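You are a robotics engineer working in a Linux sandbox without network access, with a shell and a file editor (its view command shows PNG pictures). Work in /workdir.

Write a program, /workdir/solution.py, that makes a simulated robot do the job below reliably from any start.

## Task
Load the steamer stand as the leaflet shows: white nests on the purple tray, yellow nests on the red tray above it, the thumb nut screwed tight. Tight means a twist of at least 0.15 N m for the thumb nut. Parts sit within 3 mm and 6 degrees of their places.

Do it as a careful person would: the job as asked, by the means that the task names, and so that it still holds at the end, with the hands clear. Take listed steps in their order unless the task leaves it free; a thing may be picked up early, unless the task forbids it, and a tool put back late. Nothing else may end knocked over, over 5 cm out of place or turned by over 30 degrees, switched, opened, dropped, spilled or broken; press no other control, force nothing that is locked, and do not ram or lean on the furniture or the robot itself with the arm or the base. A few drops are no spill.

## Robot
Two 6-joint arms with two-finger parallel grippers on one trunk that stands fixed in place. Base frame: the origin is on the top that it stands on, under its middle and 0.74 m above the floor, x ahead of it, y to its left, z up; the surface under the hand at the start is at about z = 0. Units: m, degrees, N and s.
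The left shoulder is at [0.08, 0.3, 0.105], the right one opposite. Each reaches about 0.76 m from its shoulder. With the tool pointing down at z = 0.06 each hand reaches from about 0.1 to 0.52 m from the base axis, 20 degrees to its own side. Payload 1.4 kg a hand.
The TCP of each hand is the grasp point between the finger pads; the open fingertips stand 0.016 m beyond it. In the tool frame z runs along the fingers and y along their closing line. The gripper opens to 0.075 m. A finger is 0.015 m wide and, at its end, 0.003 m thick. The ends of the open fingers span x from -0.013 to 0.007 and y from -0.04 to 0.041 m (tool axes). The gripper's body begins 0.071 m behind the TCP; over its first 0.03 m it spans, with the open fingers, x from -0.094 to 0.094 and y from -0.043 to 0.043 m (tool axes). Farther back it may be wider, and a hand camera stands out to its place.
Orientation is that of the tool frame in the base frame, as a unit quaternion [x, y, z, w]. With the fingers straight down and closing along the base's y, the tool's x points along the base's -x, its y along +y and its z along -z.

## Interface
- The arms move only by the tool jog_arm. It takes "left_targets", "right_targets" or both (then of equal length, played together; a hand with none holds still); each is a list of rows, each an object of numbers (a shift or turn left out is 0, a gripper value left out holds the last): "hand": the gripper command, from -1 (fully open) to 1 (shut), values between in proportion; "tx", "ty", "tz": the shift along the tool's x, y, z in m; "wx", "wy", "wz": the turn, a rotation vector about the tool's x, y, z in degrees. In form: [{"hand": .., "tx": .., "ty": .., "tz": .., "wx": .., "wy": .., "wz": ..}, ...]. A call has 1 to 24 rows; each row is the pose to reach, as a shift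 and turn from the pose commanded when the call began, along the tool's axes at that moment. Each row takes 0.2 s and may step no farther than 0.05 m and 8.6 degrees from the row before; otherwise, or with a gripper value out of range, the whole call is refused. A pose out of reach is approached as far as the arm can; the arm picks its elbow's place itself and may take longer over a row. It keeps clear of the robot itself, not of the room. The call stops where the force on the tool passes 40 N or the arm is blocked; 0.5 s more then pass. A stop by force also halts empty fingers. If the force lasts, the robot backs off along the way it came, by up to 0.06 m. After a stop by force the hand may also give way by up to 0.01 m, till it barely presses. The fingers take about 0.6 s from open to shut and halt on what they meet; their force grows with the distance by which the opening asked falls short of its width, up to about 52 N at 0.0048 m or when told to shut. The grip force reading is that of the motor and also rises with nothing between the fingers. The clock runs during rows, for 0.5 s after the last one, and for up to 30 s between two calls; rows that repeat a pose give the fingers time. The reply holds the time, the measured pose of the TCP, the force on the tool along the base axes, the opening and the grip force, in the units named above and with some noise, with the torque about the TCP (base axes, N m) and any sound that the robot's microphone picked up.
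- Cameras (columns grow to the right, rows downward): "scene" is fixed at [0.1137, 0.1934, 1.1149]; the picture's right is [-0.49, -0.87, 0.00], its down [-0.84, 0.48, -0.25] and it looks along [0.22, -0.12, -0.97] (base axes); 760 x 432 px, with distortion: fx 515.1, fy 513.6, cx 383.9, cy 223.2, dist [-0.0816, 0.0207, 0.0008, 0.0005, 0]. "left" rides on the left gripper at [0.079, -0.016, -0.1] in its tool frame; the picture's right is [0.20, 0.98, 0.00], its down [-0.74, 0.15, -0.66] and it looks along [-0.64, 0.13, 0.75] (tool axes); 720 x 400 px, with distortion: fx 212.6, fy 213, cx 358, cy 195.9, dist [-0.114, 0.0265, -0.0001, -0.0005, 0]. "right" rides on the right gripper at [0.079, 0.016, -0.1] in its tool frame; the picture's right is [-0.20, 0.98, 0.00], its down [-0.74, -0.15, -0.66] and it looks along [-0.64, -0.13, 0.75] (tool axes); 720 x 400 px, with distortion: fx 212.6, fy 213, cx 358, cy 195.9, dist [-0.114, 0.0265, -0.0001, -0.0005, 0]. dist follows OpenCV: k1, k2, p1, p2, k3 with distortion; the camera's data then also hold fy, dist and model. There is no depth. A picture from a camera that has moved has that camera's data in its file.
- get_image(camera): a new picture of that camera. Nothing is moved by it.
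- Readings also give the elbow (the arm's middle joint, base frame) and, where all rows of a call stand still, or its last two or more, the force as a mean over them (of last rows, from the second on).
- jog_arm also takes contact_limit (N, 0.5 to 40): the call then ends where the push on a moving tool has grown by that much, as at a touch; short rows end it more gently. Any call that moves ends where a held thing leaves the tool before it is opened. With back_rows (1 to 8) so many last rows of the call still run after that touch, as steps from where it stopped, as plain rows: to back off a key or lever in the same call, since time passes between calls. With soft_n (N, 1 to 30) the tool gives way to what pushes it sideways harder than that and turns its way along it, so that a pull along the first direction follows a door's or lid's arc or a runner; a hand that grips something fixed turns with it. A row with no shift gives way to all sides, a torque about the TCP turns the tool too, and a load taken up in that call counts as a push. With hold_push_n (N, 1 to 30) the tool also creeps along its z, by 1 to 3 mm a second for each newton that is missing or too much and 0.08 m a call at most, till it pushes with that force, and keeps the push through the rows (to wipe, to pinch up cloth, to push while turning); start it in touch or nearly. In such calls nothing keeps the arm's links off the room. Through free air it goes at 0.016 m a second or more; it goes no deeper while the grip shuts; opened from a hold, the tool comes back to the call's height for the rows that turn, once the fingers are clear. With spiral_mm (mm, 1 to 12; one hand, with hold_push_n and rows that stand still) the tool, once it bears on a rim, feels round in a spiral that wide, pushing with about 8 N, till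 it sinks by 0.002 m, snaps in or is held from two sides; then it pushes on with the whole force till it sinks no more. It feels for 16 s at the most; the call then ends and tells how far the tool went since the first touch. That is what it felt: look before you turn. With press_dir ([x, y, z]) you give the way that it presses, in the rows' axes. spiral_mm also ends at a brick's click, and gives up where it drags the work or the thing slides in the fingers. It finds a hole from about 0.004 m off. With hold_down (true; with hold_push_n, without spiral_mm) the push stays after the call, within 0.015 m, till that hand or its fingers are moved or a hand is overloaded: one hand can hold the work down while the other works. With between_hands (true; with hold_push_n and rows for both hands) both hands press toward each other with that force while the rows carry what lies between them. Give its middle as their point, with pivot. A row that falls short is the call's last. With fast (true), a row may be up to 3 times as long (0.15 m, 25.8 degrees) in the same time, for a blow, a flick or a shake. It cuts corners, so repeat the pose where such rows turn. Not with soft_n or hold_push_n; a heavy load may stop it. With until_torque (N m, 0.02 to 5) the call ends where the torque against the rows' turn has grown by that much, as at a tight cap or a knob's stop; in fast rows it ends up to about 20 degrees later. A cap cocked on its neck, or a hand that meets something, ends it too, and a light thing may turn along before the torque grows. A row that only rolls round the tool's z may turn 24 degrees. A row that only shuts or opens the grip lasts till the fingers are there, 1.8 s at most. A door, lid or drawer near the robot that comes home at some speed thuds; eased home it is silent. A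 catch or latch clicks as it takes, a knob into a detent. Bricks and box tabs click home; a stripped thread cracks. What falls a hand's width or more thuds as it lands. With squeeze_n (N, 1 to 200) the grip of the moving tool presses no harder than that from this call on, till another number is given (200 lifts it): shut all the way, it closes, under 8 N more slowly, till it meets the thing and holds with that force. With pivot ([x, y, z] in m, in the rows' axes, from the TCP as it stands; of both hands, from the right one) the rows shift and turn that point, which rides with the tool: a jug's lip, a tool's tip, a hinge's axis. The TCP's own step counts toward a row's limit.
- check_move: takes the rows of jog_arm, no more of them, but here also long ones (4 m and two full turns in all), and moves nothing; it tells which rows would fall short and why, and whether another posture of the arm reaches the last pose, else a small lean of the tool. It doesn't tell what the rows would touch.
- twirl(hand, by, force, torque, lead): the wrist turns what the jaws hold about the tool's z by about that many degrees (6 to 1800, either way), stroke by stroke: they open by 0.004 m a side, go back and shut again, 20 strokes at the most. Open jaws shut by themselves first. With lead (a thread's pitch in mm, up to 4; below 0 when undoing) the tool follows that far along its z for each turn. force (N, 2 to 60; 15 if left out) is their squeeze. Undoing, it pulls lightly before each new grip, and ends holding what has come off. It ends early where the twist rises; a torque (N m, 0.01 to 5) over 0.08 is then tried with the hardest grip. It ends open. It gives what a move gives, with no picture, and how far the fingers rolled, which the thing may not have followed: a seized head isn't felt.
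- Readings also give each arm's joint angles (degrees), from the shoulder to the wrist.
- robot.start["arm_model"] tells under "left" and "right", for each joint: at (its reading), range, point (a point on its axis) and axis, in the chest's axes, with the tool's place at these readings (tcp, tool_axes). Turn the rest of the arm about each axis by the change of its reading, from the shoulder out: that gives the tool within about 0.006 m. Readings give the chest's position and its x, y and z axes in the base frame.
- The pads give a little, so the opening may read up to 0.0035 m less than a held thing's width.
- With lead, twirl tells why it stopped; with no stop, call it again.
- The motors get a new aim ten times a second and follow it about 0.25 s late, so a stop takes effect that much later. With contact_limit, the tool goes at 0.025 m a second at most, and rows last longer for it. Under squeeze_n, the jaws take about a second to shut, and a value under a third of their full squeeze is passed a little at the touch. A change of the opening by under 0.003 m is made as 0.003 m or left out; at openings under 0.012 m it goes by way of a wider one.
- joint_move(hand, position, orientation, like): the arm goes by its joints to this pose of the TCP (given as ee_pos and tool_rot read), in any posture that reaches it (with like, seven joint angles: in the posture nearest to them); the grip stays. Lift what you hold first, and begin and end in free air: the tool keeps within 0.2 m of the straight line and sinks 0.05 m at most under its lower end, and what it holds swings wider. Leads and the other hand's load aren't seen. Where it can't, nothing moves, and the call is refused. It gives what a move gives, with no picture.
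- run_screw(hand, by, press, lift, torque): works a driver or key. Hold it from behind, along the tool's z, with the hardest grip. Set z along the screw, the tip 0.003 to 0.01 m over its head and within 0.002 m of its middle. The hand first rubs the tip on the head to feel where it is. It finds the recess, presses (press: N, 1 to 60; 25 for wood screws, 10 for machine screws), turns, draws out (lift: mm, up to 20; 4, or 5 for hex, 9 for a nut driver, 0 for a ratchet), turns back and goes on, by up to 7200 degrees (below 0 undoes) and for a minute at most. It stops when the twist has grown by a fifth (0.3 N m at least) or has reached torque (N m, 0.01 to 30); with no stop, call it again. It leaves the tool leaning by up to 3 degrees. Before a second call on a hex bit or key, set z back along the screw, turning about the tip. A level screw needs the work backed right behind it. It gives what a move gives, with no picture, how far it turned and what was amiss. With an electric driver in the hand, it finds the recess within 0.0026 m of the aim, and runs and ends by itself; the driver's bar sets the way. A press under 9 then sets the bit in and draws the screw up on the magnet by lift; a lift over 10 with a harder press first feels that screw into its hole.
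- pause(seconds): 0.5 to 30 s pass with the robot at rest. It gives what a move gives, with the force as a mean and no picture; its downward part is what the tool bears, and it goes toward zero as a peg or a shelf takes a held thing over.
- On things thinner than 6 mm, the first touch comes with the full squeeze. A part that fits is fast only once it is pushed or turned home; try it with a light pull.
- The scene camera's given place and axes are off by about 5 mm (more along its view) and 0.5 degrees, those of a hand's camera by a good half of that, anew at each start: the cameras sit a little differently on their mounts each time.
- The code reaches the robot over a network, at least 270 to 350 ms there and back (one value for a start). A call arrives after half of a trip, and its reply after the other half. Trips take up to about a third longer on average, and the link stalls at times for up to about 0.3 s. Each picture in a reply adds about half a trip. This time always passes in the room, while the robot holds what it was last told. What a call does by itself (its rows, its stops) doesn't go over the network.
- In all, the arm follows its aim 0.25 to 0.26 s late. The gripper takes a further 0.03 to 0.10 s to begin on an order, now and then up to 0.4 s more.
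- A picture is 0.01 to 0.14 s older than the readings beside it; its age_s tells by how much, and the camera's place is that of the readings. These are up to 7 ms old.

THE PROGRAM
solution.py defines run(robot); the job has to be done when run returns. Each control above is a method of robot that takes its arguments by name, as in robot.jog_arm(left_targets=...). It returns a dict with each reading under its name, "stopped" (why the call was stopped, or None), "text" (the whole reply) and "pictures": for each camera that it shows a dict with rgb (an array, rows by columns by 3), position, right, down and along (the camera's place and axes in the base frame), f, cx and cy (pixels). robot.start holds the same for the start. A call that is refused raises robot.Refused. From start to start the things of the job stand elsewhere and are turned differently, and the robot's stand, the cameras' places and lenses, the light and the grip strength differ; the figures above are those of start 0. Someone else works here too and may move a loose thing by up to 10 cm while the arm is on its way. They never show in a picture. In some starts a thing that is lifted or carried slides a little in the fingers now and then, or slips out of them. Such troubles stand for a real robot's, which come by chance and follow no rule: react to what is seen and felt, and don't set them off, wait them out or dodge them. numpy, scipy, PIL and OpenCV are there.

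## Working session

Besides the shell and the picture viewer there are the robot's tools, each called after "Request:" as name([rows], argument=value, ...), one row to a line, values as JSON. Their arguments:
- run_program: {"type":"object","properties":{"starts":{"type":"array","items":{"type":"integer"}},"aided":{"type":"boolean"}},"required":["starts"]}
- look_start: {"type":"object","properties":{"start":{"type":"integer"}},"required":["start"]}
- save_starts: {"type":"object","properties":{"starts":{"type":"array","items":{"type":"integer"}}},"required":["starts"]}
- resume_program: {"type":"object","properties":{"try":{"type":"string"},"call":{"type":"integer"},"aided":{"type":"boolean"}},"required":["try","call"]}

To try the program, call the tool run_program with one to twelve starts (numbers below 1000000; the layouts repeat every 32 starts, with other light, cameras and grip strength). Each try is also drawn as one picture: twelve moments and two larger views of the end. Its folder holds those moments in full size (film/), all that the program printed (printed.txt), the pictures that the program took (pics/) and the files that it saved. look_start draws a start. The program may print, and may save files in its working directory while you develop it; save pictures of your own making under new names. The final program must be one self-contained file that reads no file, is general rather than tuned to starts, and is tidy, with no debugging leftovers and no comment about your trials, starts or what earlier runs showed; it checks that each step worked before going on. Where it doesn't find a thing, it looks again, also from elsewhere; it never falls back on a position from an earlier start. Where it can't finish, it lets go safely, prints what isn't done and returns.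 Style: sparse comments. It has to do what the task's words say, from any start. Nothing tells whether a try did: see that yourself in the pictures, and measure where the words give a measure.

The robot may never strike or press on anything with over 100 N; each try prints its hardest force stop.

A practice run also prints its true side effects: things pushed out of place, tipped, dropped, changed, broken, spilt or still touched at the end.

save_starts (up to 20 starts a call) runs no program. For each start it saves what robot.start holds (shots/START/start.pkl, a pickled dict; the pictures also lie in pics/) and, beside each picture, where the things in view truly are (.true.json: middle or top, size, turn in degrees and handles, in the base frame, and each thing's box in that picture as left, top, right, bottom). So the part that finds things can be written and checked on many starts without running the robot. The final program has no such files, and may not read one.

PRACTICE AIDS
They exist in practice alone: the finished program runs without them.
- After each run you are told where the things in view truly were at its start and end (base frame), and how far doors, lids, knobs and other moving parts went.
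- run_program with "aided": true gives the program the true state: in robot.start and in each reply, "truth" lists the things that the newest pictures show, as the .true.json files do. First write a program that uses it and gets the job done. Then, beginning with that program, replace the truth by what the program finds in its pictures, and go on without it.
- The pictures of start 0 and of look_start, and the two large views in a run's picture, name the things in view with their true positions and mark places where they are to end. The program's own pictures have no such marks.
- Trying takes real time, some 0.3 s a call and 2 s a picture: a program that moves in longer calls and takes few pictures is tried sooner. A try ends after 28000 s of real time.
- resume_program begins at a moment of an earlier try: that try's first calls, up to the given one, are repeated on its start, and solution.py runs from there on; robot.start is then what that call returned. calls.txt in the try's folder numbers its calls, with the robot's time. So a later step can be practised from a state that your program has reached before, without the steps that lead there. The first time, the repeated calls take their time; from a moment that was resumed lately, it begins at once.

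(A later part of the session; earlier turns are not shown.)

Request:
run_program(starts=[226,237,241,245,250,251,253,254,233,246,240,248], aided=true)

```text
start 226: the program ran to its end; ended at 1604 s after 689 calls; force stops 0; side effects: none; picture: runs/029_start226/film.png
truly, at the start (base frame, m): steamer stand middle [0.179, -0.017, 0.074], turned -54.0 degrees; purple lined steaming tray middle [0.336, 0.234, 0.025], turned 1.0 degrees; white noodle nest middle [0.499, -0.033, 0.009], turned 83.0 degrees; white noodle nest middle [0.352, 0.03, 0.009], turned -54.0 degrees; white noodle nest middle [0.638, 0.26, 0.009], turned 45.0 degrees; white noodle nest middle [0.49, 0.075, 0.009], turned 114.0 degrees; red lined steaming tray middle [0.236, -0.343, 0.025], turned -173.0 degrees; yellow noodle nest middle [0.457, -0.207, 0.009], turned -28.0 degrees; yellow noodle nest middle [0.41, -0.117, 0.009], turned 8.0 degrees; yellow noodle nest middle [0.49, -0.311, 0.009], turned -166.0 degrees; yellow noodle nest middle [0.426, -0.501, 0.009], turned 138.0 degrees; thumb nut middle [0.215, -0.187, 0.012], turned -77.0 degrees; plunger cap middle [0.375, 0.41, 0.011], turned 90.0 degrees; plunger peg middle [0.375, 0.485, 0.053], turned 90.0 degrees; stiff dough ball middle [0.265, 0.445, 0.023], turned 90.0 degrees; stiff dough ball middle [0.265, 0.505, 0.023], turned 90.0 degrees
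truly, at the end (base frame, m): steamer stand middle [0.179, -0.017, 0.074], turned -54.0 degrees; purple lined steaming tray middle [0.399, 0.228, 0.025], turned -67.0 degrees; white noodle nest middle [0.499, -0.033, 0.009], turned 83.0 degrees; white noodle nest middle [0.352, 0.03, 0.009], turned -54.0 degrees; white noodle nest middle [0.638, 0.26, 0.009], turned 45.0 degrees; white noodle nest middle [0.49, 0.075, 0.009], turned 114.0 degrees; red lined steaming tray middle [0.233, -0.396, 0.025], turned -176.0 degrees; yellow noodle nest middle [0.457, -0.207, 0.009], turned -28.0 degrees; yellow noodle nest middle [0.41, -0.117, 0.009], turned 8.0 degrees; yellow noodle nest middle [0.49, -0.311, 0.009], turned -166.0 degrees; yellow noodle nest middle [0.426, -0.501, 0.009], turned 138.0 degrees; thumb nut middle [0.215, -0.187, 0.012], turned -77.0 degrees; stiff dough ball middle [0.265, 0.505, 0.023], turned 90.0 degrees; stiff dough ball middle [0.265, 0.565, 0.023], turned 90.0 degrees; stiff dough ball middle [0.265, 0.445, 0.023], turned 90.0 degrees; plunger peg middle [0.375, 0.485, 0.053], turned 90.0 degrees
the white nest is not to be seen
the white nest is not to be seen
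the stand has moved
the stand has moved
the stand has moved
the stand has moved
the stand has moved
the stand has moved
Not done: the purple tray is not in place; the white nest is not in place; the red tray is not in place; the yellow nest is not in place; the thumb nut is not in place; the thumb nut is not tight

start 237: the program ran to its end; ended at 1278 s after 613 calls; force stops 0; side effects: none; picture: runs/029_start237/film.png
truly, at the start (base frame, m): steamer stand middle [0.352, -0.217, 0.074], turned -91.0 degrees; purple lined steaming tray middle [0.22, 0.047, 0.025], turned -166.0 degrees; white noodle nest middle [0.508, -0.178, 0.009], turned -91.0 degrees; white noodle nest middle [0.439, -0.066, 0.009], turned 139.0 degrees; white noodle nest middle [0.156, -0.201, 0.009], turned 61.0 degrees; white noodle nest middle [0.543, 0.045, 0.009], turned 49.0 degrees; red lined steaming tray middle [0.21, -0.531, 0.025], turned -62.0 degrees; yellow noodle nest middle [0.484, -0.252, 0.009], turned 90.0 degrees; yellow noodle nest middle [0.396, -0.359, 0.009], turned -179.0 degrees; yellow noodle nest middle [0.397, -0.471, 0.009], turned -162.0 degrees; yellow noodle nest middle [0.541, -0.666, 0.009], turned -176.0 degrees; thumb nut middle [0.224, -0.345, 0.012], turned 125.0 degrees; plunger peg middle [0.375, 0.285, 0.053], turned 90.0 degrees; plunger cap middle [0.375, 0.21, 0.011], turned 90.0 degrees; knurled collar middle [0.375, 0.375, 0.007], turned 90.0 degrees; pale plunger bar middle [0.485, 0.34, 0.008], turned -91.0 degrees
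truly, at the end (base frame, m): steamer stand middle [0.352, -0.217, 0.074], turned -91.0 degrees; purple lined steaming tray middle [0.352, -0.217, 0.057], turned 179.0 degrees; white noodle nest middle [0.41, -0.218, 0.047], turned -117.0 degrees; white noodle nest middle [0.353, -0.158, 0.047], turned 157.0 degrees; white noodle nest middle [0.349, -0.275, 0.047], turned 3.0 degrees; white noodle nest middle [0.295, -0.214, 0.047], turned 18.0 degrees; red lined steaming tray middle [0.352, -0.216, 0.107], turned -2.0 degrees; yellow noodle nest middle [0.41, -0.218, 0.097], turned 63.0 degrees; yellow noodle nest middle [0.349, -0.274, 0.097], turned 129.0 degrees; yellow noodle nest middle [0.354, -0.158, 0.097], turned -84.0 degrees; yellow noodle nest middle [0.295, -0.214, 0.097], turned -123.0 degrees; thumb nut middle [0.352, -0.217, 0.144], turned 165.0 degrees; six-sided die ring middle [0.27, 0.67, 0.018], turned -90.0 degrees; stiff dough ball middle [0.265, 0.365, 0.023], turned 90.0 degrees; stiff dough ball middle [0.265, 0.305, 0.023], turned 90.0 degrees
The stand is loaded and the thumb nut is tight.

start 241: the program ran to its end; ended at 1279 s after 573 calls; force stops 0; side effects: none; picture: runs/029_start241/film.png
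truly, at the start (base frame, m): steamer stand middle [0.273, 0.214, 0.074], turned -120.0 degrees; purple lined steaming tray middle [0.162, 0.472, 0.025], turned -86.0 degrees; white noodle nest middle [0.378, 0.507, 0.009], turned -109.0 degrees; white noodle nest middle [0.456, 0.381, 0.009], turned -57.0 degrees; white noodle nest middle [0.317, 0.387, 0.009], turned 168.0 degrees; white noodle nest middle [0.492, 0.538, 0.009], turned 4.0 degrees; red lined steaming tray middle [0.213, -0.039, 0.025], turned 98.0 degrees; yellow noodle nest middle [0.473, 0.267, 0.009], turned 83.0 degrees; yellow noodle nest middle [0.468, 0.165, 0.009], turned 118.0 degrees; yellow noodle nest middle [0.559, -0.099, 0.009], turned -46.0 degrees; yellow noodle nest middle [0.43, -0.076, 0.009], turned -149.0 degrees; thumb nut middle [0.101, 0.122, 0.012], turned 140.0 degrees; steamer leaflet middle [0.628, 0.247, 0.133], turned -91.0 degrees; plunger cap middle [0.325, 0.66, 0.011], turned 90.0 degrees
truly, at the end (base frame, m): purple lined steaming tray middle [0.273, 0.213, 0.057], turned -120.0 degrees; red lined steaming tray middle [0.273, 0.213, 0.107], turned 151.0 degrees; yellow noodle nest middle [0.325, 0.185, 0.097], turned 59.0 degrees; yellow noodle nest middle [0.3, 0.265, 0.097], turned -56.0 degrees; yellow noodle nest middle [0.244, 0.162, 0.097], turned 6.0 degrees; yellow noodle nest middle [0.223, 0.24, 0.097], turned -110.0 degrees; thumb nut middle [0.273, 0.214, 0.144], turned 106.0 degrees; stiff dough ball middle [0.215, 0.695, 0.023], turned 90.0 degrees; stiff dough ball middle [0.215, 0.755, 0.023], turned 90.0 degrees; plunger cap middle [0.325, 0.66, 0.011], turned 90.0 degrees; stiff dough ball middle [0.215, 0.815, 0.023], turned 90.0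 degrees; plunger peg middle [0.325, 0.735, 0.053], turned 90.0 degrees
The stand is loaded and the thumb nut is tight.

start 245: the program ran to its end; ended at 1432 s after 670 calls; force stops 0; side effects: none; picture: runs/029_start245/film.png
truly, at the start (base frame, m): steamer stand middle [0.21, -0.198, 0.074], turned 84.0 degrees; purple lined steaming tray middle [0.201, 0.067, 0.025], turned -121.0 degrees; white noodle nest middle [0.377, -0.152, 0.009], turned -21.0 degrees; white noodle nest middle [0.455, -0.037, 0.009], turned -23.0 degrees; white noodle nest middle [0.415, 0.047, 0.009], turned 170.0 degrees; white noodle nest middle [0.427, 0.175, 0.009], turned 131.0 degrees; red lined steaming tray middle [0.181, -0.496, 0.025], turned 164.0 degrees; yellow noodle nest middle [0.469, -0.176, 0.009], turned 168.0 degrees; yellow noodle nest middle [0.414, -0.401, 0.009], turned -7.0 degrees; yellow noodle nest middle [0.414, -0.261, 0.009], turned 175.0 degrees; yellow noodle nest middle [0.597, -0.466, 0.009], turned 54.0 degrees; thumb nut middle [0.322, -0.326, 0.012], turned -20.0 degrees; plunger peg middle [0.325, 0.335, 0.053], turned 90.0 degrees; plunger cap middle [0.325, 0.26, 0.011], turned 90.0 degrees; pale plunger bar middle [0.435, 0.39, 0.008], turned -91.0 degrees; knurled collar middle [0.325, 0.425, 0.007], turned 90.0 degrees
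truly, at the end (base frame, m): steamer stand middle [0.21, -0.198, 0.074], turned 84.0 degrees; purple lined steaming tray middle [0.202, 0.064, 0.025], turned -92.0 degrees; white noodle nest middle [0.377, -0.152, 0.009], turned -21.0 degrees; white noodle nest middle [0.455, -0.037, 0.009], turned -23.0 degrees; white noodle nest middle [0.415, 0.047, 0.009], turned 170.0 degrees; white noodle nest middle [0.427, 0.175, 0.009], turned 131.0 degrees; red lined steaming tray middle [0.181, -0.496, 0.025], turned 164.0 degrees; yellow noodle nest middle [0.469, -0.176, 0.009], turned 168.0 degrees; yellow noodle nest middle [0.414, -0.401, 0.009], turned -7.0 degrees; yellow noodle nest middle [0.414, -0.261, 0.009], turned 175.0 degrees; yellow noodle nest middle [0.597, -0.466, 0.009], turned 54.0 degrees; thumb nut middle [0.322, -0.326, 0.012], turned -20.0 degrees; stiff dough ball middle [0.215, 0.415, 0.023], turned 90.0 degrees; stiff dough ball middle [0.215, 0.355, 0.023], turned 90.0 degrees; stiff dough ball middle [0.215, 0.295, 0.023], turned 90.0 degrees; knurled collar middle [0.325, 0.425, 0.007], turned 90.0 degrees
the stand is not to be seen
the stand is not to be seen
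the stand is not to be seen
the stand is not to be seen
the stand is not to be seen
the stand is not to be seen
the stand is not to be seen
the stand is not to be seen
Not done: the purple tray is not in place; the white nest is not in place; the red tray is not in place; the yellow nest is not in place; the thumb nut is not in place; the thumb nut is not tight

start 250: the program ran to its end; ended at 1290 s after 588 calls; force stops 0; side effects: none; picture: runs/029_start250/film.png
truly, at the start (base frame, m): steamer stand middle [0.333, 0.059, 0.074], turned -82.0 degrees; purple lined steaming tray middle [0.224, 0.384, 0.025], turned 3.0 degrees; white noodle nest middle [0.563, 0.421, 0.009], turned 89.0 degrees; white noodle nest middle [0.502, 0.223, 0.009], turned -36.0 degrees; white noodle nest middle [0.332, 0.226, 0.009], turned 0.0 degrees; white noodle nest middle [0.448, 0.381, 0.009], turned 21.0 degrees; red lined steaming tray middle [0.248, -0.197, 0.025], turned -95.0 degrees; yellow noodle nest middle [0.471, 0.107, 0.009], turned 1.0 degrees; yellow noodle nest middle [0.498, -0.095, 0.009], turned 127.0 degrees; yellow noodle nest middle [0.497, -0.217, 0.009], turned -18.0 degrees; yellow noodle nest middle [0.357, -0.373, 0.009], turned -158.0 degrees; thumb nut middle [0.119, 0.036, 0.012], turned 151.0 degrees; plunger cap middle [0.375, 0.51, 0.011], turned 90.0 degrees; stiff dough ball middle [0.265, 0.545, 0.023], turned 90.0 degrees; plunger peg middle [0.375, 0.585, 0.053], turned 90.0 degrees; steamer leaflet middle [0.671, 0.099, 0.133], turned -93.0 degrees
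truly, at the end (base frame, m): purple lined steaming tray middle [0.334, 0.059, 0.057], turned -80.0 degrees; red lined steaming tray middle [0.333, 0.059, 0.107], turned -81.0 degrees; yellow noodle nest middle [0.323, 0.117, 0.097], turned 5.0 degrees; yellow noodle nest middle [0.391, 0.068, 0.097], turned 168.0 degrees; yellow noodle nest middle [0.277, 0.049, 0.097], turned 6.0 degrees; yellow noodle nest middle [0.343, 0.002, 0.097], turned -61.0 degrees; thumb nut middle [0.334, 0.059, 0.144], turned 157.0 degrees; stiff dough ball middle [0.265, 0.545, 0.023], turned 90.0 degrees; stiff dough ball middle [0.265, 0.605, 0.023], turned 90.0 degrees; stiff dough ball middle [0.265, 0.665, 0.023], turned 90.0 degrees; plunger peg middle [0.375, 0.585, 0.053], turned 90.0 degrees; plunger cap middle [0.375, 0.51, 0.011], turned 90.0 degrees; knurled collar middle [0.375, 0.675, 0.007], turned 90.0 degrees
The stand is loaded and the thumb nut is tight.

start 251: the program ran to its end; ended at 1433 s after 679 calls; force stops 0; side effects: none; picture: runs/029_start251/film.png
truly, at the start (base frame, m): steamer stand middle [0.268, 0.004, 0.074], turned -100.0 degrees; purple lined steaming tray middle [0.25, 0.238, 0.025], turned -71.0 degrees; white noodle nest middle [0.41, 0.001, 0.009], turned 83.0 degrees; white noodle nest middle [0.442, 0.096, 0.009], turned 136.0 degrees; white noodle nest middle [0.431, 0.208, 0.009], turned 162.0 degrees; white noodle nest middle [0.563, 0.257, 0.009], turned 157.0 degrees; red lined steaming tray middle [0.258, -0.37, 0.025], turned 158.0 degrees; yellow noodle nest middle [0.357, -0.172, 0.009], turned 79.0 degrees; yellow noodle nest middle [0.45, -0.184, 0.009], turned 136.0 degrees; yellow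 noodle nest middle [0.492, -0.292, 0.009], turned 16.0 degrees; yellow noodle nest middle [0.614, -0.381, 0.009], turned -8.0 degrees; thumb nut middle [0.234, -0.139, 0.012], turned -82.0 degrees; plunger cap middle [0.325, 0.41, 0.011], turned 90.0 degrees; plunger peg middle [0.325, 0.485, 0.053], turned 90.0 degrees; stiff dough ball middle [0.215, 0.445, 0.023], turned 90.0 degrees; pale plunger bar middle [0.435, 0.54, 0.008], turned -91.0 degrees
truly, at the end (base frame, m): steamer stand middle [0.268, 0.004, 0.074], turned -100.0 degrees; purple lined steaming tray middle [0.268, 0.004, 0.057], turned -100.0 degrees; white noodle nest middle [0.326, -0.007, 0.047], turned 78.0 degrees; white noodle nest middle [0.279, 0.061, 0.047], turned -74.0 degrees; white noodle nest middle [0.258, -0.052, 0.047], turned 22.0 degrees; white noodle nest middle [0.21, 0.014, 0.047], turned -162.0 degrees; red lined steaming tray middle [0.268, 0.004, 0.107], turned -100.0 degrees; yellow noodle nest middle [0.325, -0.005, 0.097], turned 79.0 degrees; yellow noodle nest middle [0.278, 0.061, 0.097], turned -159.0 degrees; yellow noodle nest middle [0.258, -0.053, 0.097], turned 157.0 degrees; yellow noodle nest middle [0.21, 0.015, 0.097], turned 31.0 degrees; thumb nut middle [0.268, 0.004, 0.144], turned -130.0 degrees; stiff dough ball middle [0.215, 0.565, 0.023], turned 90.0 degrees; stiff dough ball middle [0.215, 0.505, 0.023], turned 90.0 degrees; stiff dough ball middle [0.215, 0.445, 0.023], turned 90.0 degrees; plunger peg middle [0.325, 0.485, 0.053], turned 90.0 degrees
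the white nest is not to be seen
The stand is loaded and the thumb nut is tight.

start 253: the program ran to its end; ended at 1410 s after 646 calls; force stops 0; side effects: none; picture: runs/029_start253/film.png
truly, at the start (base frame, m): steamer stand middle [0.349, 0.07, 0.074], turned -91.0 degrees; purple lined steaming tray middle [0.321, 0.284, 0.025], turned -6.0 degrees; white noodle nest middle [0.487, 0.078, 0.009], turned -93.0 degrees; white noodle nest middle [0.189, 0.066, 0.009], turned 161.0 degrees; white noodle nest middle [0.505, 0.188, 0.009], turned 76.0 degrees; white noodle nest middle [0.531, 0.338, 0.009], turned 126.0 degrees; red lined steaming tray middle [0.325, -0.186, 0.025], turned -93.0 degrees; yellow noodle nest middle [0.485, -0.031, 0.009], turned 90.0 degrees; yellow noodle nest middle [0.495, -0.118, 0.009], turned 130.0 degrees; yellow noodle nest middle [0.514, -0.225, 0.009], turned 172.0 degrees; yellow noodle nest middle [0.407, -0.413, 0.009], turned -129.0 degrees; thumb nut middle [0.104, -0.004, 0.012], turned 106.0 degrees; plunger cap middle [0.375, 0.46, 0.011], turned 90.0 degrees; plunger peg middle [0.375, 0.535, 0.053], turned 90.0 degrees; stiff dough ball middle [0.265, 0.495, 0.023], turned 90.0 degrees; stiff dough ball middle [0.265, 0.555, 0.023], turned 90.0 degrees
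truly, at the end (base frame, m): purple lined steaming tray middle [0.349, 0.069, 0.057], turned -1.0 degrees; red lined steaming tray middle [0.349, 0.069, 0.107], turned -91.0 degrees; yellow noodle nest middle [0.406, 0.067, 0.097], turned 19.0 degrees; yellow noodle nest middle [0.291, 0.071, 0.097], turned 143.0 degrees; yellow noodle nest middle [0.35, 0.126, 0.097], turned -130.0 degrees; yellow noodle nest middle [0.347, 0.011, 0.097], turned -44.0 degrees; thumb nut middle [0.349, 0.07, 0.144], turned 135.0 degrees; stiff dough ball middle [0.265, 0.555, 0.023], turned 90.0 degrees; stiff dough ball middle [0.265, 0.615, 0.023], turned 90.0 degrees; stiff dough ball middle [0.265, 0.495, 0.023], turned 90.0 degrees; plunger peg middle [0.375, 0.535, 0.053], turned 90.0 degrees; knurled collar middle [0.375, 0.625, 0.007], turned 90.0 degrees; plunger cap middle [0.375, 0.46, 0.011], turned 90.0 degrees
The stand is loaded and the thumb nut is tight.

start 254: the program ran to its end; ended at 1503 s after 671 calls; force stops 0; side effects: none; picture: runs/029_start254/film.png
truly, at the start (base frame, m): steamer stand middle [0.327, 0.114, 0.074], turned -88.0 degrees; purple lined steaming tray middle [0.312, 0.36, 0.025], turned -91.0 degrees; white noodle nest middle [0.509, 0.116, 0.009], turned 91.0 degrees; white noodle nest middle [0.472, 0.207, 0.009], turned 131.0 degrees; white noodle nest middle [0.479, 0.339, 0.009], turned 120.0 degrees; white noodle nest middle [0.588, 0.421, 0.009], turned -154.0 degrees; red lined steaming tray middle [0.263, -0.211, 0.025], turned -111.0 degrees; yellow noodle nest middle [0.467, 0.02, 0.009], turned 100.0 degrees; yellow noodle nest middle [0.513, -0.069, 0.009], turned -163.0 degrees;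 yellow noodle nest middle [0.5, -0.149, 0.009], turned 177.0 degrees; yellow noodle nest middle [0.479, -0.271, 0.009], turned 113.0 degrees; thumb nut middle [0.162, 0.052, 0.012], turned -175.0 degrees; plunger cap middle [0.375, 0.51, 0.011], turned 90.0 degrees; stiff dough ball middle [0.265, 0.545, 0.023], turned 90.0 degrees; plunger peg middle [0.375, 0.585, 0.053], turned 90.0 degrees; stiff dough ball middle [0.265, 0.605, 0.023], turned 90.0 degrees
truly, at the end (base frame, m): purple lined steaming tray middle [0.327, 0.114, 0.057], turned -179.0 degrees; red lined steaming tray middle [0.328, 0.114, 0.107], turned -89.0 degrees; yellow noodle nest middle [0.386, 0.115, 0.097], turned 65.0 degrees; yellow noodle nest middle [0.326, 0.172, 0.097], turned -115.0 degrees; yellow noodle nest middle [0.269, 0.114, 0.097], turned -172.0 degrees; yellow noodle nest middle [0.328, 0.056, 0.097], turned 179.0 degrees; thumb nut middle [0.327, 0.114, 0.144], turned -162.0 degrees; stiff dough ball middle [0.265, 0.545, 0.023], turned 90.0 degrees; stiff dough ball middle [0.265, 0.605, 0.023], turned 90.0 degrees; stiff dough ball middle [0.265, 0.665, 0.023], turned 90.0 degrees; plunger peg middle [0.375, 0.585, 0.053], turned 90.0 degrees; plunger cap middle [0.375, 0.51, 0.011], turned 90.0 degrees
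the yellow nest is not to be seen
The stand is loaded and the thumb nut is tight.

start 233: the program ran to its end; ended at 1345 s after 643 calls; force stops 0; side effects: none; picture: runs/029_start233/film.png
truly, at the start (base frame, m): steamer stand middle [0.345, -0.186, 0.074], turned -95.0 degrees; purple lined steaming tray middle [0.217, 0.05, 0.025], turned -71.0 degrees; white noodle nest middle [0.495, -0.18, 0.009], turned 90.0 degrees; white noodle nest middle [0.503, -0.097, 0.009], turned 2.0 degrees; white noodle nest middle [0.444, 0.048, 0.009], turned 166.0 degrees; white noodle nest middle [0.636, 0.047, 0.009], turned 177.0 degrees; red lined steaming tray middle [0.224, -0.488, 0.025], turned 171.0 degrees; yellow noodle nest middle [0.515, -0.275, 0.009], turned -123.0 degrees; yellow noodle nest middle [0.495, -0.368, 0.009], turned 130.0 degrees; yellow noodle nest middle [0.427, -0.51, 0.009], turned 157.0 degrees; yellow noodle nest middle [0.554, -0.61, 0.009], turned -107.0 degrees; thumb nut middle [0.335, -0.322, 0.012], turned 159.0 degrees; plunger peg middle [0.375, 0.285, 0.053], turned 90.0 degrees; plunger cap middle [0.375, 0.21, 0.011], turned 90.0 degrees; knurled collar middle [0.375, 0.375, 0.007], turned 90.0 degrees; pale plunger bar middle [0.485, 0.34, 0.008], turned -91.0 degrees
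truly, at the end (base frame, m): steamer stand middle [0.345, -0.186, 0.074], turned -95.0 degrees; purple lined steaming tray middle [0.345, -0.186, 0.057], turned -95.0 degrees; white noodle nest middle [0.403, -0.192, 0.047], turned 71.0 degrees; white noodle nest middle [0.341, -0.244, 0.047], turned -179.0 degrees; white noodle nest middle [0.287, -0.18, 0.047], turned 126.0 degrees; white noodle nest middle [0.35, -0.128, 0.047], turned 171.0 degrees; red lined steaming tray middle [0.345, -0.186, 0.107], turned -95.0 degrees; yellow noodle nest middle [0.35, -0.129, 0.097], turned -73.0 degrees; yellow noodle nest middle [0.402, -0.192, 0.097], turned 109.0 degrees; yellow noodle nest middle [0.288, -0.18, 0.097], turned -169.0 degrees; yellow noodle nest middle [0.339, -0.243, 0.097], turned -7.0 degrees; thumb nut middle [0.345, -0.186, 0.144], turned 113.0 degrees; six-sided die ring middle [0.27, 0.67, 0.018], turned -90.0 degrees; stiff dough ball middle [0.265, 0.365, 0.023], turned 90.0 degrees; stiff dough ball middle [0.265, 0.305, 0.023], turned 90.0 degrees
The stand is loaded and the thumb nut is tight.

start 246: the program ran to its end; ended at 1608 s after 753 calls; force stops 0; side effects: none; picture: runs/029_start246/film.png
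truly, at the start (base frame, m): steamer stand middle [0.298, 0.139, 0.074], turned 98.0 degrees; purple lined steaming tray middle [0.29, 0.433, 0.025], turned 8.0 degrees; white noodle nest middle [0.449, 0.233, 0.009], turned -90.0 degrees; white noodle nest middle [0.496, 0.31, 0.009], turned 103.0 degrees; white noodle nest middle [0.506, 0.412, 0.009], turned 163.0 degrees; white noodle nest middle [0.631, 0.5, 0.009], turned -68.0 degrees; red lined steaming tray middle [0.325, -0.129, 0.025], turned 176.0 degrees; yellow noodle nest middle [0.446, 0.149, 0.009], turned -176.0 degrees; yellow noodle nest middle [0.452, 0.054, 0.009], turned 171.0 degrees; yellow noodle nest middle [0.486, -0.068, 0.009], turned 178.0 degrees; yellow noodle nest middle [0.626, -0.13, 0.009], turned -164.0 degrees; thumb nut middle [0.157, 0.106, 0.012], turned 82.0 degrees; steamer leaflet middle [0.675, 0.176, 0.133], turned -89.0 degrees; plunger cap middle [0.375, 0.61, 0.011], turned 90.0 degrees; stiff dough ball middle [0.265, 0.645, 0.023], turned 90.0 degrees; plunger peg middle [0.375, 0.685, 0.053], turned 90.0 degrees
truly, at the end (base frame, m): purple lined steaming tray middle [0.298, 0.14, 0.057], turned -82.0 degrees; red lined steaming tray middle [0.298, 0.139, 0.107], turned -173.0 degrees; yellow noodle nest middle [0.292, 0.195, 0.097], turned 70.0 degrees; yellow noodle nest middle [0.357, 0.146, 0.097], turned 135.0 degrees; yellow noodle nest middle [0.304, 0.082, 0.097], turned -143.0 degrees; yellow noodle nest middle [0.24, 0.132, 0.097], turned -134.0 degrees; thumb nut middle [0.298, 0.139, 0.144], turned 92.0 degrees; stiff dough ball middle [0.265, 0.645, 0.023], turned 90.0 degrees; stiff dough ball middle [0.265, 0.705, 0.023], turned 90.0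 degrees; stiff dough ball middle [0.265, 0.765, 0.023], turned 90.0 degrees; plunger peg middle [0.375, 0.685, 0.053], turned 90.0 degrees; plunger cap middle [0.375, 0.61, 0.011], turned 90.0 degrees
the left arm stopped: stopped in row 5 (left hand): the held thing left the tool; the commanded pose is now the measured one
the purple tray has slipped out of the hand
the left arm stopped: stopped in row 6 (left hand): the held thing left the tool; the commanded pose is now the measured one
the white nest has slipped out of the hand
The stand is loaded and the thumb nut is tight.

start 240: the program ran to its end; ended at 1603 s after 740 calls; force stops 0; side effects: none; picture: runs/029_start240/film.png
truly, at the start (base frame, m): steamer stand middle [0.322, -0.115, 0.074], turned -81.0 degrees; purple lined steaming tray middle [0.229, 0.139, 0.025], turned 75.0 degrees; white noodle nest middle [0.489, -0.054, 0.009], turned 86.0 degrees; white noodle nest middle [0.562, 0.226, 0.009], turned -137.0 degrees; white noodle nest middle [0.423, 0.063, 0.009], turned 106.0 degrees; white noodle nest middle [0.413, 0.209, 0.009], turned 30.0 degrees; red lined steaming tray middle [0.296, -0.52, 0.025], turned -153.0 degrees; yellow noodle nest middle [0.408, -0.292, 0.009], turned -148.0 degrees; yellow noodle nest middle [0.262, -0.305, 0.009], turned -13.0 degrees; yellow noodle nest middle [0.498, -0.323, 0.009], turned 172.0 degrees; yellow noodle nest middle [0.55, -0.463, 0.009], turned -138.0 degrees; thumb nut middle [0.141, -0.154, 0.012], turned -57.0 degrees; plunger cap middle [0.375, 0.31, 0.011], turned 90.0 degrees; plunger peg middle [0.375, 0.385, 0.053], turned 90.0 degrees; stiff dough ball middle [0.265, 0.345, 0.023], turned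 90.0 degrees; stiff dough ball middle [0.265, 0.405, 0.023], turned 90.0 degrees
truly, at the end (base frame, m): purple lined steaming tray middle [0.323, -0.115, 0.057], turned 99.0 degrees; white noodle nest middle [0.314, -0.059, 0.047], turned 157.0 degrees; white noodle nest middle [0.266, -0.123, 0.047], turned 27.0 degrees; red lined steaming tray middle [0.322, -0.115, 0.107], turned -86.0 degrees; yellow noodle nest middle [0.265, -0.119, 0.097], turned -135.0 degrees; yellow noodle nest middle [0.317, -0.056, 0.097], turned 60.0 degrees; yellow noodle nest middle [0.38, -0.111, 0.097], turned 154.0 degrees; yellow noodle nest middle [0.326, -0.172, 0.097], turned -10.0 degrees; thumb nut middle [0.322, -0.115, 0.144], turned -160.0 degrees; stiff dough ball middle [0.265, 0.465, 0.023], turned 90.0 degrees; stiff dough ball middle [0.265, 0.405, 0.023], turned 90.0 degrees; stiff dough ball middle [0.265, 0.345, 0.023], turned 90.0 degrees; six-sided die ring middle [0.27, 0.77, 0.018], turned -90.0 degrees; knurled collar middle [0.375, 0.475, 0.007], turned 90.0 degrees
the yellow nest does not go into its ring
The stand is loaded and the thumb nut is tight.

start 248: the program ran to its end; ended at 1282 s after 604 calls; force stops 0; side effects: none; picture: runs/029_start248/film.png
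truly, at the start (base frame, m): steamer stand middle [0.233, -0.024, 0.074], turned 80.0 degrees; purple lined steaming tray middle [0.295, 0.228, 0.025], turned 124.0 degrees; white noodle nest middle [0.386, 0.027, 0.009], turned -154.0 degrees; white noodle nest middle [0.493, 0.309, 0.009], turned 111.0 degrees; white noodle nest middle [0.506, 0.155, 0.009], turned 140.0 degrees; white noodle nest middle [0.578, 0.279, 0.009], turned 166.0 degrees; red lined steaming tray middle [0.299, -0.351, 0.025], turned 177.0 degrees; yellow noodle nest middle [0.389, -0.181, 0.009], turned 12.0 degrees; yellow noodle nest middle [0.516, -0.156, 0.009], turned -101.0 degrees; yellow noodle nest middle [0.589, -0.292, 0.009], turned -140.0 degrees; yellow noodle nest middle [0.537, -0.442, 0.009], turned 95.0 degrees; thumb nut middle [0.314, -0.178, 0.012], turned 47.0 degrees; plunger cap middle [0.375, 0.41, 0.011], turned 90.0 degrees; plunger peg middle [0.375, 0.485, 0.053], turned 90.0 degrees; stiff dough ball middle [0.265, 0.445, 0.023], turned 90.0 degrees; stiff dough ball middle [0.265, 0.505, 0.023], turned 90.0 degrees
truly, at the end (base frame, m): steamer stand middle [0.233, -0.024, 0.074], turned 80.0 degrees; purple lined steaming tray middle [0.233, -0.025, 0.057], turned 81.0 degrees; white noodle nest middle [0.29, -0.033, 0.047], turned -160.0 degrees; white noodle nest middle [0.224, -0.082, 0.047], turned 39.0 degrees; white noodle nest middle [0.176, -0.015, 0.047], turned 134.0 degrees; white noodle nest middle [0.241, 0.033, 0.047], turned 74.0 degrees; red lined steaming tray middle [0.234, -0.024, 0.107], turned -99.0 degrees; yellow noodle nest middle [0.29, -0.032, 0.097], turned 21.0 degrees; yellow noodle nest middle [0.225, -0.081, 0.097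], turned -44.0 degrees; yellow noodle nest middle [0.177, -0.015, 0.097], turned -156.0 degrees; yellow noodle nest middle [0.243, 0.034, 0.097], turned 179.0 degrees; thumb nut middle [0.233, -0.024, 0.144], turned 55.0 degrees; stiff dough ball middle [0.265, 0.565, 0.023], turned 90.0 degrees; stiff dough ball middle [0.265, 0.505, 0.023], turned 90.0 degrees; stiff dough ball middle [0.265, 0.445, 0.023], turned 90.0 degrees; plunger peg middle [0.375, 0.485, 0.053], turned 90.0 degrees
The stand is loaded and the thumb nut is tight.
```

```bash
cd /workdir; python dev/score.py 029 2>&1 | cut -c1-220; grep -n "stand\|TROUBLE\|chosen\|votes" runs/029_start245/notes.txt | cut -c1-210 | head -60
```

```text
029_start226 MISSING MISSING MISSING MISSING | MISSING MISSING MISSING MISSING | tray tilts [0, None] nut z 0.012 stud tries 0 lowered 6 troubles ['#140', '#190', '#266', '#344', '#432', '#511', '#593', '#676']
029_start233 1 1 0 1 | 1 1 1 1 | tray tilts [0, 0] nut z 0.144 stud tries 3 lowered 10 troubles []
029_start237 2 2 0 1 | 0 0 1 1 | tray tilts [0, 0] nut z 0.144 stud tries 3 lowered 9 troubles []
029_start240 1 1 1 1 | 1 0 1 1 | tray tilts [0, 0] nut z 0.144 stud tries 3 lowered 15 troubles ['#488']
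029_start241 1 1 0 0 | 1 1 1 2 | tray tilts [0, 0] nut z 0.144 stud tries 3 lowered 8 troubles []
029_start245 MISSING MISSING MISSING MISSING | MISSING MISSING MISSING MISSING | tray tilts [0, None] nut z 0.012 stud tries 0 lowered 8 troubles ['#154', '#225', '#298', '#370', '#443', '#518', '#589', '#660']
029_start246 1 1 1 1 | 0 1 1 2 | tray tilts [0, 0] nut z 0.144 stud tries 3 lowered 10 troubles ['#172', '#343']
029_start248 1 1 0 1 | 0 2 1 0 | tray tilts [0, 0] nut z 0.144 stud tries 3 lowered 8 troubles []
029_start250 1 1 1 0 | 1 1 1 2 | tray tilts [0, 0] nut z 0.144 stud tries 3 lowered 8 troubles []
029_start251 1 1 1 1 | 0 1 0 1 | tray tilts [0, 0] nut z 0.144 stud tries 5 lowered 8 troubles ['#189']
029_start253 1 0 1 0 | 1 1 1 1 | tray tilts [0, 0] nut z 0.144 stud tries 4 lowered 10 troubles []
029_start254 1 1 1 1 | 1 0 1 1 | tray tilts [0, 0] nut z 0.144 stud tries 3 lowered 8 troubles ['#414']
14:  98.1 #47 find stand 0.87 True TRUE [0.21, -0.198, 0.074] err [ -1. -13.   0.] yaw 84/0 tilt 0
26:  98.1 #47 match right stand 53 55 [-1.09  2.51  1.92] [-0.9  -0.44 -0.  ] True
27:  98.1 #47 measured right stand off 21.0 from 0.37 mark 2 TRUE [0.21, -0.198, 0.074] err [11.03  4.06  0.03] yaw 84/1 tilt 0
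28:  98.1 #47 match right stand 88 90 [-0.48  0.55  2.55] [ 0.22 -0.6  -0.  ] True
29:  98.1 #47 measured right stand off 0.7 from 0.37 mark 2 TRUE [0.21, -0.198, 0.074] err [8.69 5.7  0.03] yaw 84/1 tilt 0
30:  98.1 #47 match right stand 86 89 [-0.74  1.51  0.37] [-0.25  0.41 -0.  ] True
31:  98.1 #47 measured right stand off 1.7 from 0.40 mark 2 TRUE [0.21, -0.198, 0.074] err [8.38 5.16 0.03] yaw 84/1 tilt 0
32:  98.1 #47 match right stand 76 85 [-1.21 -0.98  0.37] [-0.09  0.14 -0.  ] True
33:  98.1 #47 measured right stand off 1.6 from 0.45 mark 2 TRUE [0.21, -0.198, 0.074] err [8.08 5.2  0.03] yaw 84/1 tilt 0
34:  98.1 #47 match right stand 47 47 [-1.76 -1.07  1.5 ] [-0.34  0.12 -0.  ] True
35:  98.1 #47 measured right stand off 2.1 from 0.51 mark 2 TRUE [0.21, -0.198, 0.074] err [8.1  5.21 0.03] yaw 84/1 tilt 0
128: 285.1 #131 match right stand 90 90 [ 1.41 -0.89  0.83] [ 0.36 -0.52 -0.  ] True
129: 285.1 #131 measured right stand off 1.7 from 0.38 mark 2 TRUE [0.21, -0.198, 0.074] err [ 4.49  7.18 -0.23] yaw 84/2 tilt 0
130: 285.1 #131 match right stand 88 90 [-0.41  0.63 -0.35] [-0.17  0.04  0.  ] True
131: 285.1 #131 measured right stand off 0.8 from 0.39 mark 2 TRUE [0.21, -0.198, 0.074] err [ 4.33  7.33 -0.27] yaw 84/2 tilt 0
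132: 285.1 #131 match right stand 62 75 [-1.69 -1.43  0.87] [-0.06  0.3   0.  ] True
133: 285.1 #131 measured right stand off 2.2 from 0.46 mark 2 TRUE [0.21, -0.198, 0.074] err [ 4.21  7.37 -0.28] yaw 84/2 tilt 0
134: 285.1 #131 match right stand 53 60 [-1.5   0.92  0.64] [ 0.26  0.2  -0.  ] True
135: 285.1 #131 measured right stand off 1.8 from 0.52 mark 2 TRUE [0.21, -0.198, 0.074] err [ 4.21  7.42 -0.28] yaw 84/2 tilt 0
167: 285.1 #131 chosen purple left tilt 40 cost 4.3 [0.2  0.08 0.  ] -> [ 0.21 -0.19  0.03]
170: 305.3 #136 match left stand 60 64 [ 0.04 -2.61 -0.6 ] [-0.05  0.04 -0.  ] True
171: 305.3 #136 measured left stand off 1.4 from 0.22 mark 3 TRUE [0.21, -0.198, 0.074] err [ 4.27  9.   -0.06] yaw 84/2 tilt 0
172: 305.3 #136 votes 80 5.6
174: 311.0 #139 match left stand 56 57 [-1.63 -0.87 -0.27] [-0.09 -0.25 -0.  ] True
175: 311.0 #139 measured left stand off 1.8 from 0.24 mark 3 TRUE [0.21, -0.198, 0.074] err [ 3.48  9.72 -0.02] yaw 84/2 tilt 0
176: 311.0 #139 votes 67 3.7
178: 316.6 #142 match left stand 61 68 [-0.34 -1.59 -0.35] [ 0.02  0.54 -0.  ] True
179: 316.6 #142 measured left stand off 1.6 from 0.26 mark 3 TRUE [0.21, -0.198, 0.074] err [ 3.26  8.72 -0.13] yaw 84/2 tilt 0
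180: 316.6 #142 votes 86 6.0
181: 316.6 #142 stand TRUE [0.21, -0.198, 0.074] err [ 3.26  8.72 -0.13] yaw 84/2 tilt 0 square 81
183: 316.6 #142 chosen purple left tilt 40 cost 4.3 [0.2  0.08 0.  ] -> [ 0.21 -0.19  0.03]
197: 340.4 #154 TROUBLE the stand is not to be seen ['    ~~~~~~~~~~~~~~^^^^^^^^^^^', '    self.watch(self.other(arm), seat.base)', '  File "solution.py", line 1773, in watch']
233: 435.3 #202 match right stand 89 90 [ 1.58 -1.35  0.18] [ 0.37 -0.14  0.  ] True
234: 435.3 #202 measured right stand off 2.1 from 0.38 mark 3 TRUE [0.21, -0.198, 0.074] err [ 4.15  7.84 -0.16] yaw 84/2 tilt 0
235: 435.3 #202 match right stand 88 90 [-0.35  0.44 -0.35] [-0.29  0.02 -0.  ] True
236: 435.3 #202 measured right stand off 0.6 from 0.39 mark 3 TRUE [0.21, -0.198, 0.074] err [ 4.03  8.02 -0.2 ] yaw 84/2 tilt 0
237: 435.3 #202 match right stand 62 75 [-1.26 -0.81  0.57] [0.2  0.05 0.  ] True
238: 435.3 #202 measured right stand off 1.5 from 0.46 mark 3 TRUE [0.21, -0.198, 0.074] err [ 3.84  8.01 -0.2 ] yaw 84/2 tilt 0
239: 435.3 #202 match right stand 54 60 [-1.51 -0.33  1.1 ] [ 0.18  0.16 -0.  ] True
240: 435.3 #202 measured right stand off 1.5 from 0.52 mark 3 TRUE [0.21, -0.198, 0.074] err [ 3.78  8.03 -0.2 ] yaw 84/2 tilt 0
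270: 435.3 #202 chosen purple left tilt 40 cost 4.2 [ 0.2   0.07 -0.  ] -> [ 0.21 -0.19  0.03]
273: 457.1 #207 match left stand 57 57 [-2.38 -0.91  0.04] [-0.22 -0.26 -0.  ] True
274: 457.1 #207 measured left stand off 1.0 from 0.25 mark 5 TRUE [0.21, -0.198, 0.074] err [3.18 7.34 0.02] yaw 84/2 tilt 0
275: 457.1 #207 votes 0 0.0
277: 461.8 #210 match left stand 67 70 [-0.62  0.45 -0.26] [ 0.04  0.31 -0.  ] True
278: 461.8 #210 measured left stand off 0.8 from 0.24 mark 5 TRUE [0.21, -0.198, 0.074] err [ 2.92  7.41 -0.09] yaw 84/2 tilt 0
279: 461.8 #210 votes 88 6.1
281: 465.6 #213 match left stand 74 85 [ 0.84  1.7  -0.18] [0.14 0.48 0.  ] True
282: 465.6 #213 measured left stand off 1.9 from 0.24 mark 5 TRUE [0.21, -0.198, 0.074] err [3.47 8.09 0.02] yaw 84/2 tilt 0
283: 465.6 #213 votes 86 5.1
284: 465.6 #213 stand TRUE [0.21, -0.198, 0.074] err [3.47 8.09 0.02] yaw 84/2 tilt 0 square 84
286: 465.6 #213 chosen purple left tilt 40 cost 4.3 [ 0.2   0.07 -0.  ] -> [ 0.21 -0.19  0.03]
300: 488.1 #225 TROUBLE the stand is not to be seen ['    ~~~~~~~~~~~~~~^^^^^^^^^^^', '    self.watch(self.other(arm), seat.base)', '  File "solution.py", line 1773, in watch']
336: 585.0 #274 match right stand 90 90 [ 1.74 -0.68  0.15] [ 0.49 -0.79 -0.  ] True
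337: 585.0 #274 measured right stand off 1.9 from 0.38 mark 5 TRUE [0.21, -0.198, 0.074] err [ 3.82  7.84 -0.06] yaw 84/2 tilt 0
338: 585.0 #274 match right stand 87 90 [-0.06  0.75 -0.6 ] [-0.27 -0.06  0.  ] True
339: 585.0 #274 measured right stand off 0.8 from 0.39 mark 5 TRUE [0.21, -0.198, 0.074] err [ 3.81  8.05 -0.08] yaw 84/2 tilt 0
340: 585.0 #274 match right stand 59 70 [-0.95 -0.8   0.52] [ 0.06 -0.09 -0.  ] True
341: 585.0 #274 measured right stand off 1.2 from 0.45 mark 5 TRUE [0.21, -0.198, 0.074] err [ 3.68  8.02 -0.08] yaw 84/2 tilt 0
342: 585.0 #274 match right stand 53 59 [-1.41 -0.12  0.55] [ 0.11 -0.02 -0.  ] True
```

```bash
cd /workdir && grep -n "stand\|TROUBLE\|chosen\|votes\|hemmed" runs/029_start226/notes.txt | cut -c1-200 | head -70
```

```text
14: 101.1 #47 find stand 0.77 True TRUE [0.179, -0.017, 0.074] err [  3. -20.   0.] yaw -54/0 tilt 0
15: 101.1 #47 find stand 0.56 False TRUE [0.179, -0.017, 0.074] err [-210. -671.    0.] yaw -54/0 tilt 0
16: 101.1 #47 find stand 0.34 False TRUE [0.179, -0.017, 0.074] err [636. 613.   0.] yaw -54/0 tilt 0
35: 101.1 #47 match right stand 67 67 [-0.43  2.3  -0.36] [1.14 0.81 0.  ] True
36: 101.1 #47 measured right stand off 25.1 from 0.38 mark 2 TRUE [0.179, -0.017, 0.074] err [-2.15  3.68 -0.02] yaw -54/0 tilt 0
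37: 101.1 #47 match left stand 16 50 [-1.14  0.42 -0.26] [ 3.67  2.99 -0.  ] False
38: 101.1 #47 match left stand 38 40 [-2.49 -0.13  0.67] [1.46 3.29 0.  ] True
39: 101.1 #47 measured left stand off 22.6 from 0.47 mark 2 TRUE [0.179, -0.017, 0.074] err [-8.38  4.56 -0.02] yaw -54/0 tilt 0
141: 305.0 #135 match right stand 68 68 [-0.54  0.49 -0.97] [ 0.64  0.63 -0.  ] True
142: 305.0 #135 measured right stand off 0.7 from 0.37 mark 2 TRUE [0.179, -0.017, 0.074] err [ -2.8  -20.41  -0.13] yaw -54/0 tilt 0
143: 305.0 #135 match right stand 58 61 [-0.17 -0.8   0.22] [0.15 0.2  0.  ] True
144: 305.0 #135 measured right stand off 0.8 from 0.45 mark 2 TRUE [0.179, -0.017, 0.074] err [ -2.84 -20.55  -0.15] yaw -54/0 tilt 0
178: 305.0 #135 hemmed in white [0.14 0.06 0.  ] now 1.9 later 5.4
179: 305.0 #135 chosen white right tilt 0 cost 1.9 [0.14 0.06 0.  ] -> [ 0.34 -0.28  0.  ]
189: 326.1 #140 TROUBLE the white nest is not to be seen ['    ~~~~~~~~~~~~~^^^^^^^^^^^^^^^^^^^^^^^^^^^^^^^^^^^^^^^^^', '    return self.confirm(arm, part, .02)', '  File "solution.py", line 1539, in 
222: 425.9 #184 match right stand 66 68 [-0.07 -0.04 -0.8 ] [ 0.64  0.68 -0.  ] True
223: 425.9 #184 measured right stand off 0.1 from 0.37 mark 2 TRUE [0.179, -0.017, 0.074] err [ -2.63 -20.77  -0.17] yaw -54/0 tilt 0
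224: 425.9 #184 match right stand 57 60 [-0.21 -0.93  0.26] [-0.02 -0.03 -0.  ] True
225: 425.9 #184 measured right stand off 1.0 from 0.45 mark 2 TRUE [0.179, -0.017, 0.074] err [ -2.68 -20.86  -0.17] yaw -54/0 tilt 0
254: 425.9 #184 hemmed in white [0.14 0.06 0.  ] now 2.0 later 5.2
255: 425.9 #184 chosen white left tilt 10 cost 2.0 [0.14 0.06 0.  ] -> [0.48 0.3  0.  ]
263: 451.6 #190 TROUBLE the white nest is not to be seen ['    ~~~~~~~~~~~~~^^^^^^^^^^^^^^^^^^^^^^^^^^^^^^^^^^^^^^^^^', '    return self.confirm(arm, part, .02)', '  File "solution.py", line 1539, in 
295: 539.3 #232 match right stand 67 68 [ 0.41  0.29 -0.64] [ 0.73  0.54 -0.  ] True
296: 539.3 #232 measured right stand off 0.5 from 0.37 mark 2 TRUE [0.179, -0.017, 0.074] err [ -2.52 -21.05  -0.19] yaw -54/1 tilt 0
297: 539.3 #232 match right stand 58 61 [ 0.37 -0.9   0.35] [ 0.28  0.27 -0.  ] True
298: 539.3 #232 measured right stand off 1.0 from 0.45 mark 2 TRUE [0.179, -0.017, 0.074] err [ -2.46 -21.15  -0.22] yaw -54/1 tilt 0
329: 539.3 #232 chosen purple left tilt 40 cost 4.4 [ 0.32  0.27 -0.  ] -> [ 0.18 -0.04  0.03]
332: 560.8 #237 match left stand 26 36 [-0.34  0.59 -1.42] [-0.33 -0.3   0.  ] False
334: 565.0 #240 match left stand 26 37 [ 1.78 -3.03 -1.29] [-0.29 -0.91  0.  ] False
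336: 569.4 #243 match left stand 27 39 [-0.04 -0.06 -0.76] [-0.14 -0.12  0.  ] True
337: 569.4 #243 measured left stand off 52.9 from 0.23 mark 6 TRUE [0.179, -0.017, 0.074] err [-12.59  31.08  -0.11] yaw -54/1 tilt 0
338: 569.4 #243 votes 40 4.7
340: 574.4 #246 match left stand 54 65 [-0.94 -2.53 -3.89] [-0.49  1.61 -0.  ] True
341: 574.4 #246 measured left stand off 2.7 from 0.27 mark 6 TRUE [0.179, -0.017, 0.074] err [-12.32  30.18  -0.25] yaw -54/1 tilt 0
342: 574.4 #246 votes 81 5.1
344: 579.6 #249 match left stand 48 59 [ 1.13 -2.47  0.27] [-0.23  1.3   0.  ] True
345: 579.6 #249 measured left stand off 2.7 from 0.28 mark 6 TRUE [0.179, -0.017, 0.074] err [-11.97  28.97  -0.27] yaw -54/1 tilt 0
346: 579.6 #249 votes 33 6.9
347: 579.6 #249 stand TRUE [0.179, -0.017, 0.074] err [-11.97  28.97  -0.27] yaw -54/1 tilt 0 square 34
349: 579.6 #249 chosen purple left tilt 35 cost 4.6 [0.32 0.27 0.  ] -> [0.17 0.01 0.03]
367: 618.3 #266 match right stand 12 74 [-8.24  5.86  0.62] [ 0.3   0.38 -0.  ] False
368: 618.3 #266 match right stand 76 82 [-0.56  5.65 -3.46] [-0.21  0.43 -0.  ] True
369: 618.3 #266 measured right stand off 48.9 from 0.34 mark 7 TRUE [0.179, -0.017, 0.074] err [ -3.87 -21.58  -0.25] yaw -54/1 tilt 0
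370: 618.3 #266 TROUBLE the stand has moved ['    ~~~~~~~~~~^^^^^^^^^^^^^^^^^^^^^^^^^^^^', '    return self.confirm(arm, part, .007)', '  File "solution.py", line 1541, in confirm']
409: 727.1 #317 match right stand 69 69 [ 0.98  1.19 -0.25] [ 0.6   0.45 -0.  ] True
410: 727.1 #317 measured right stand off 1.5 from 0.37 mark 7 TRUE [0.179, -0.017, 0.074] err [ -3.55 -21.05  -0.28] yaw -54/1 tilt 0
411: 727.1 #317 match right stand 59 62 [ 0.55 -0.54  0.59] [ 0.   -0.34  0.  ] True
412: 727.1 #317 measured right stand off 0.8 from 0.45 mark 7 TRUE [0.179, -0.017, 0.074] err [ -3.53 -21.1   -0.27] yaw -54/1 tilt 0
443: 727.1 #317 chosen purple left tilt 35 cost 4.5 [0.34 0.25 0.  ] -> [ 0.18 -0.04  0.03]
446: 748.6 #322 match left stand 36 46 [ 4.68  0.58 -2.  ] [ 0.11  1.14 -0.  ] True
447: 748.6 #322 measured left stand off 51.2 from 0.23 mark 9 TRUE [0.179, -0.017, 0.074] err [-10.38  29.93  -0.21] yaw -54/1 tilt 0
448: 748.6 #322 votes 39 5.0
450: 753.4 #325 match left stand 51 59 [-1.37 -0.84 -1.29] [ 1.63  2.01 -0.  ] True
451: 753.4 #325 measured left stand off 1.6 from 0.27 mark 9 TRUE [0.179, -0.017, 0.074] err [-10.64  29.56  -0.3 ] yaw -54/1 tilt 0
452: 753.4 #325 votes 36 6.3
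454: 758.9 #328 match left stand 52 63 [-1.26 -1.89 -1.16] [-0.    1.07  0.  ] True
455: 758.9 #328 measured left stand off 2.3 from 0.22 mark 9 TRUE [0.179, -0.017, 0.074] err [-11.45  28.1   -0.61] yaw -54/1 tilt 0
456: 758.9 #328 votes 39 7.0
457: 758.9 #328 stand TRUE [0.179, -0.017, 0.074] err [-11.45  28.1   -0.61] yaw -54/1 tilt 0 square 37
459: 758.9 #328 chosen purple left tilt 35 cost 4.5 [0.34 0.25 0.  ] -> [0.17 0.01 0.03]
476: 796.1 #344 match right stand 7 73 [3.25 2.31 1.18] [ 0.13 -0.61 -0.  ] False
477: 796.1 #344 match right stand 68 81 [-1.08  5.9  -3.29] [0.08 0.31 0.  ] True
478: 796.1 #344 measured right stand off 46.6 from 0.36 mark 10 TRUE [0.179, -0.017, 0.074] err [ -3.74 -21.08  -0.22] yaw -54/1 tilt 0
479: 796.1 #344 TROUBLE the stand has moved ['    ~~~~~~~~~~^^^^^^^^^^^^^^^^^^^^^^^^^^^^', '    return self.confirm(arm, part, .007)', '  File "solution.py", line 1541, in confirm']
516: 908.3 #396 match right stand 69 69 [1.24 0.04 0.03] [ 0.54  0.43 -0.  ] True
517: 908.3 #396 measured right stand off 1.2 from 0.37 mark 10 TRUE [0.179, -0.017, 0.074] err [ -2.95 -21.33  -0.18] yaw -54/1 tilt 0
518: 908.3 #396 match right stand 58 61 [ 0.62 -0.99  0.37] [ 0.14  0.05 -0.  ] True
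519: 908.3 #396 measured right stand off 1.2 from 0.45 mark 10 TRUE [0.179, -0.017, 0.074] err [ -2.85 -21.48  -0.19] yaw -54/1 tilt 0
549: 908.3 #396 chosen purple left tilt 40 cost 4.6 [0.36 0.24 0.  ] -> [ 0.18 -0.04  0.03]
552: 929.5 #401 match left stand 6 44 [  0.43 -12.23  -1.8 ] [ 0.27 -0.61 -0.  ] False
```

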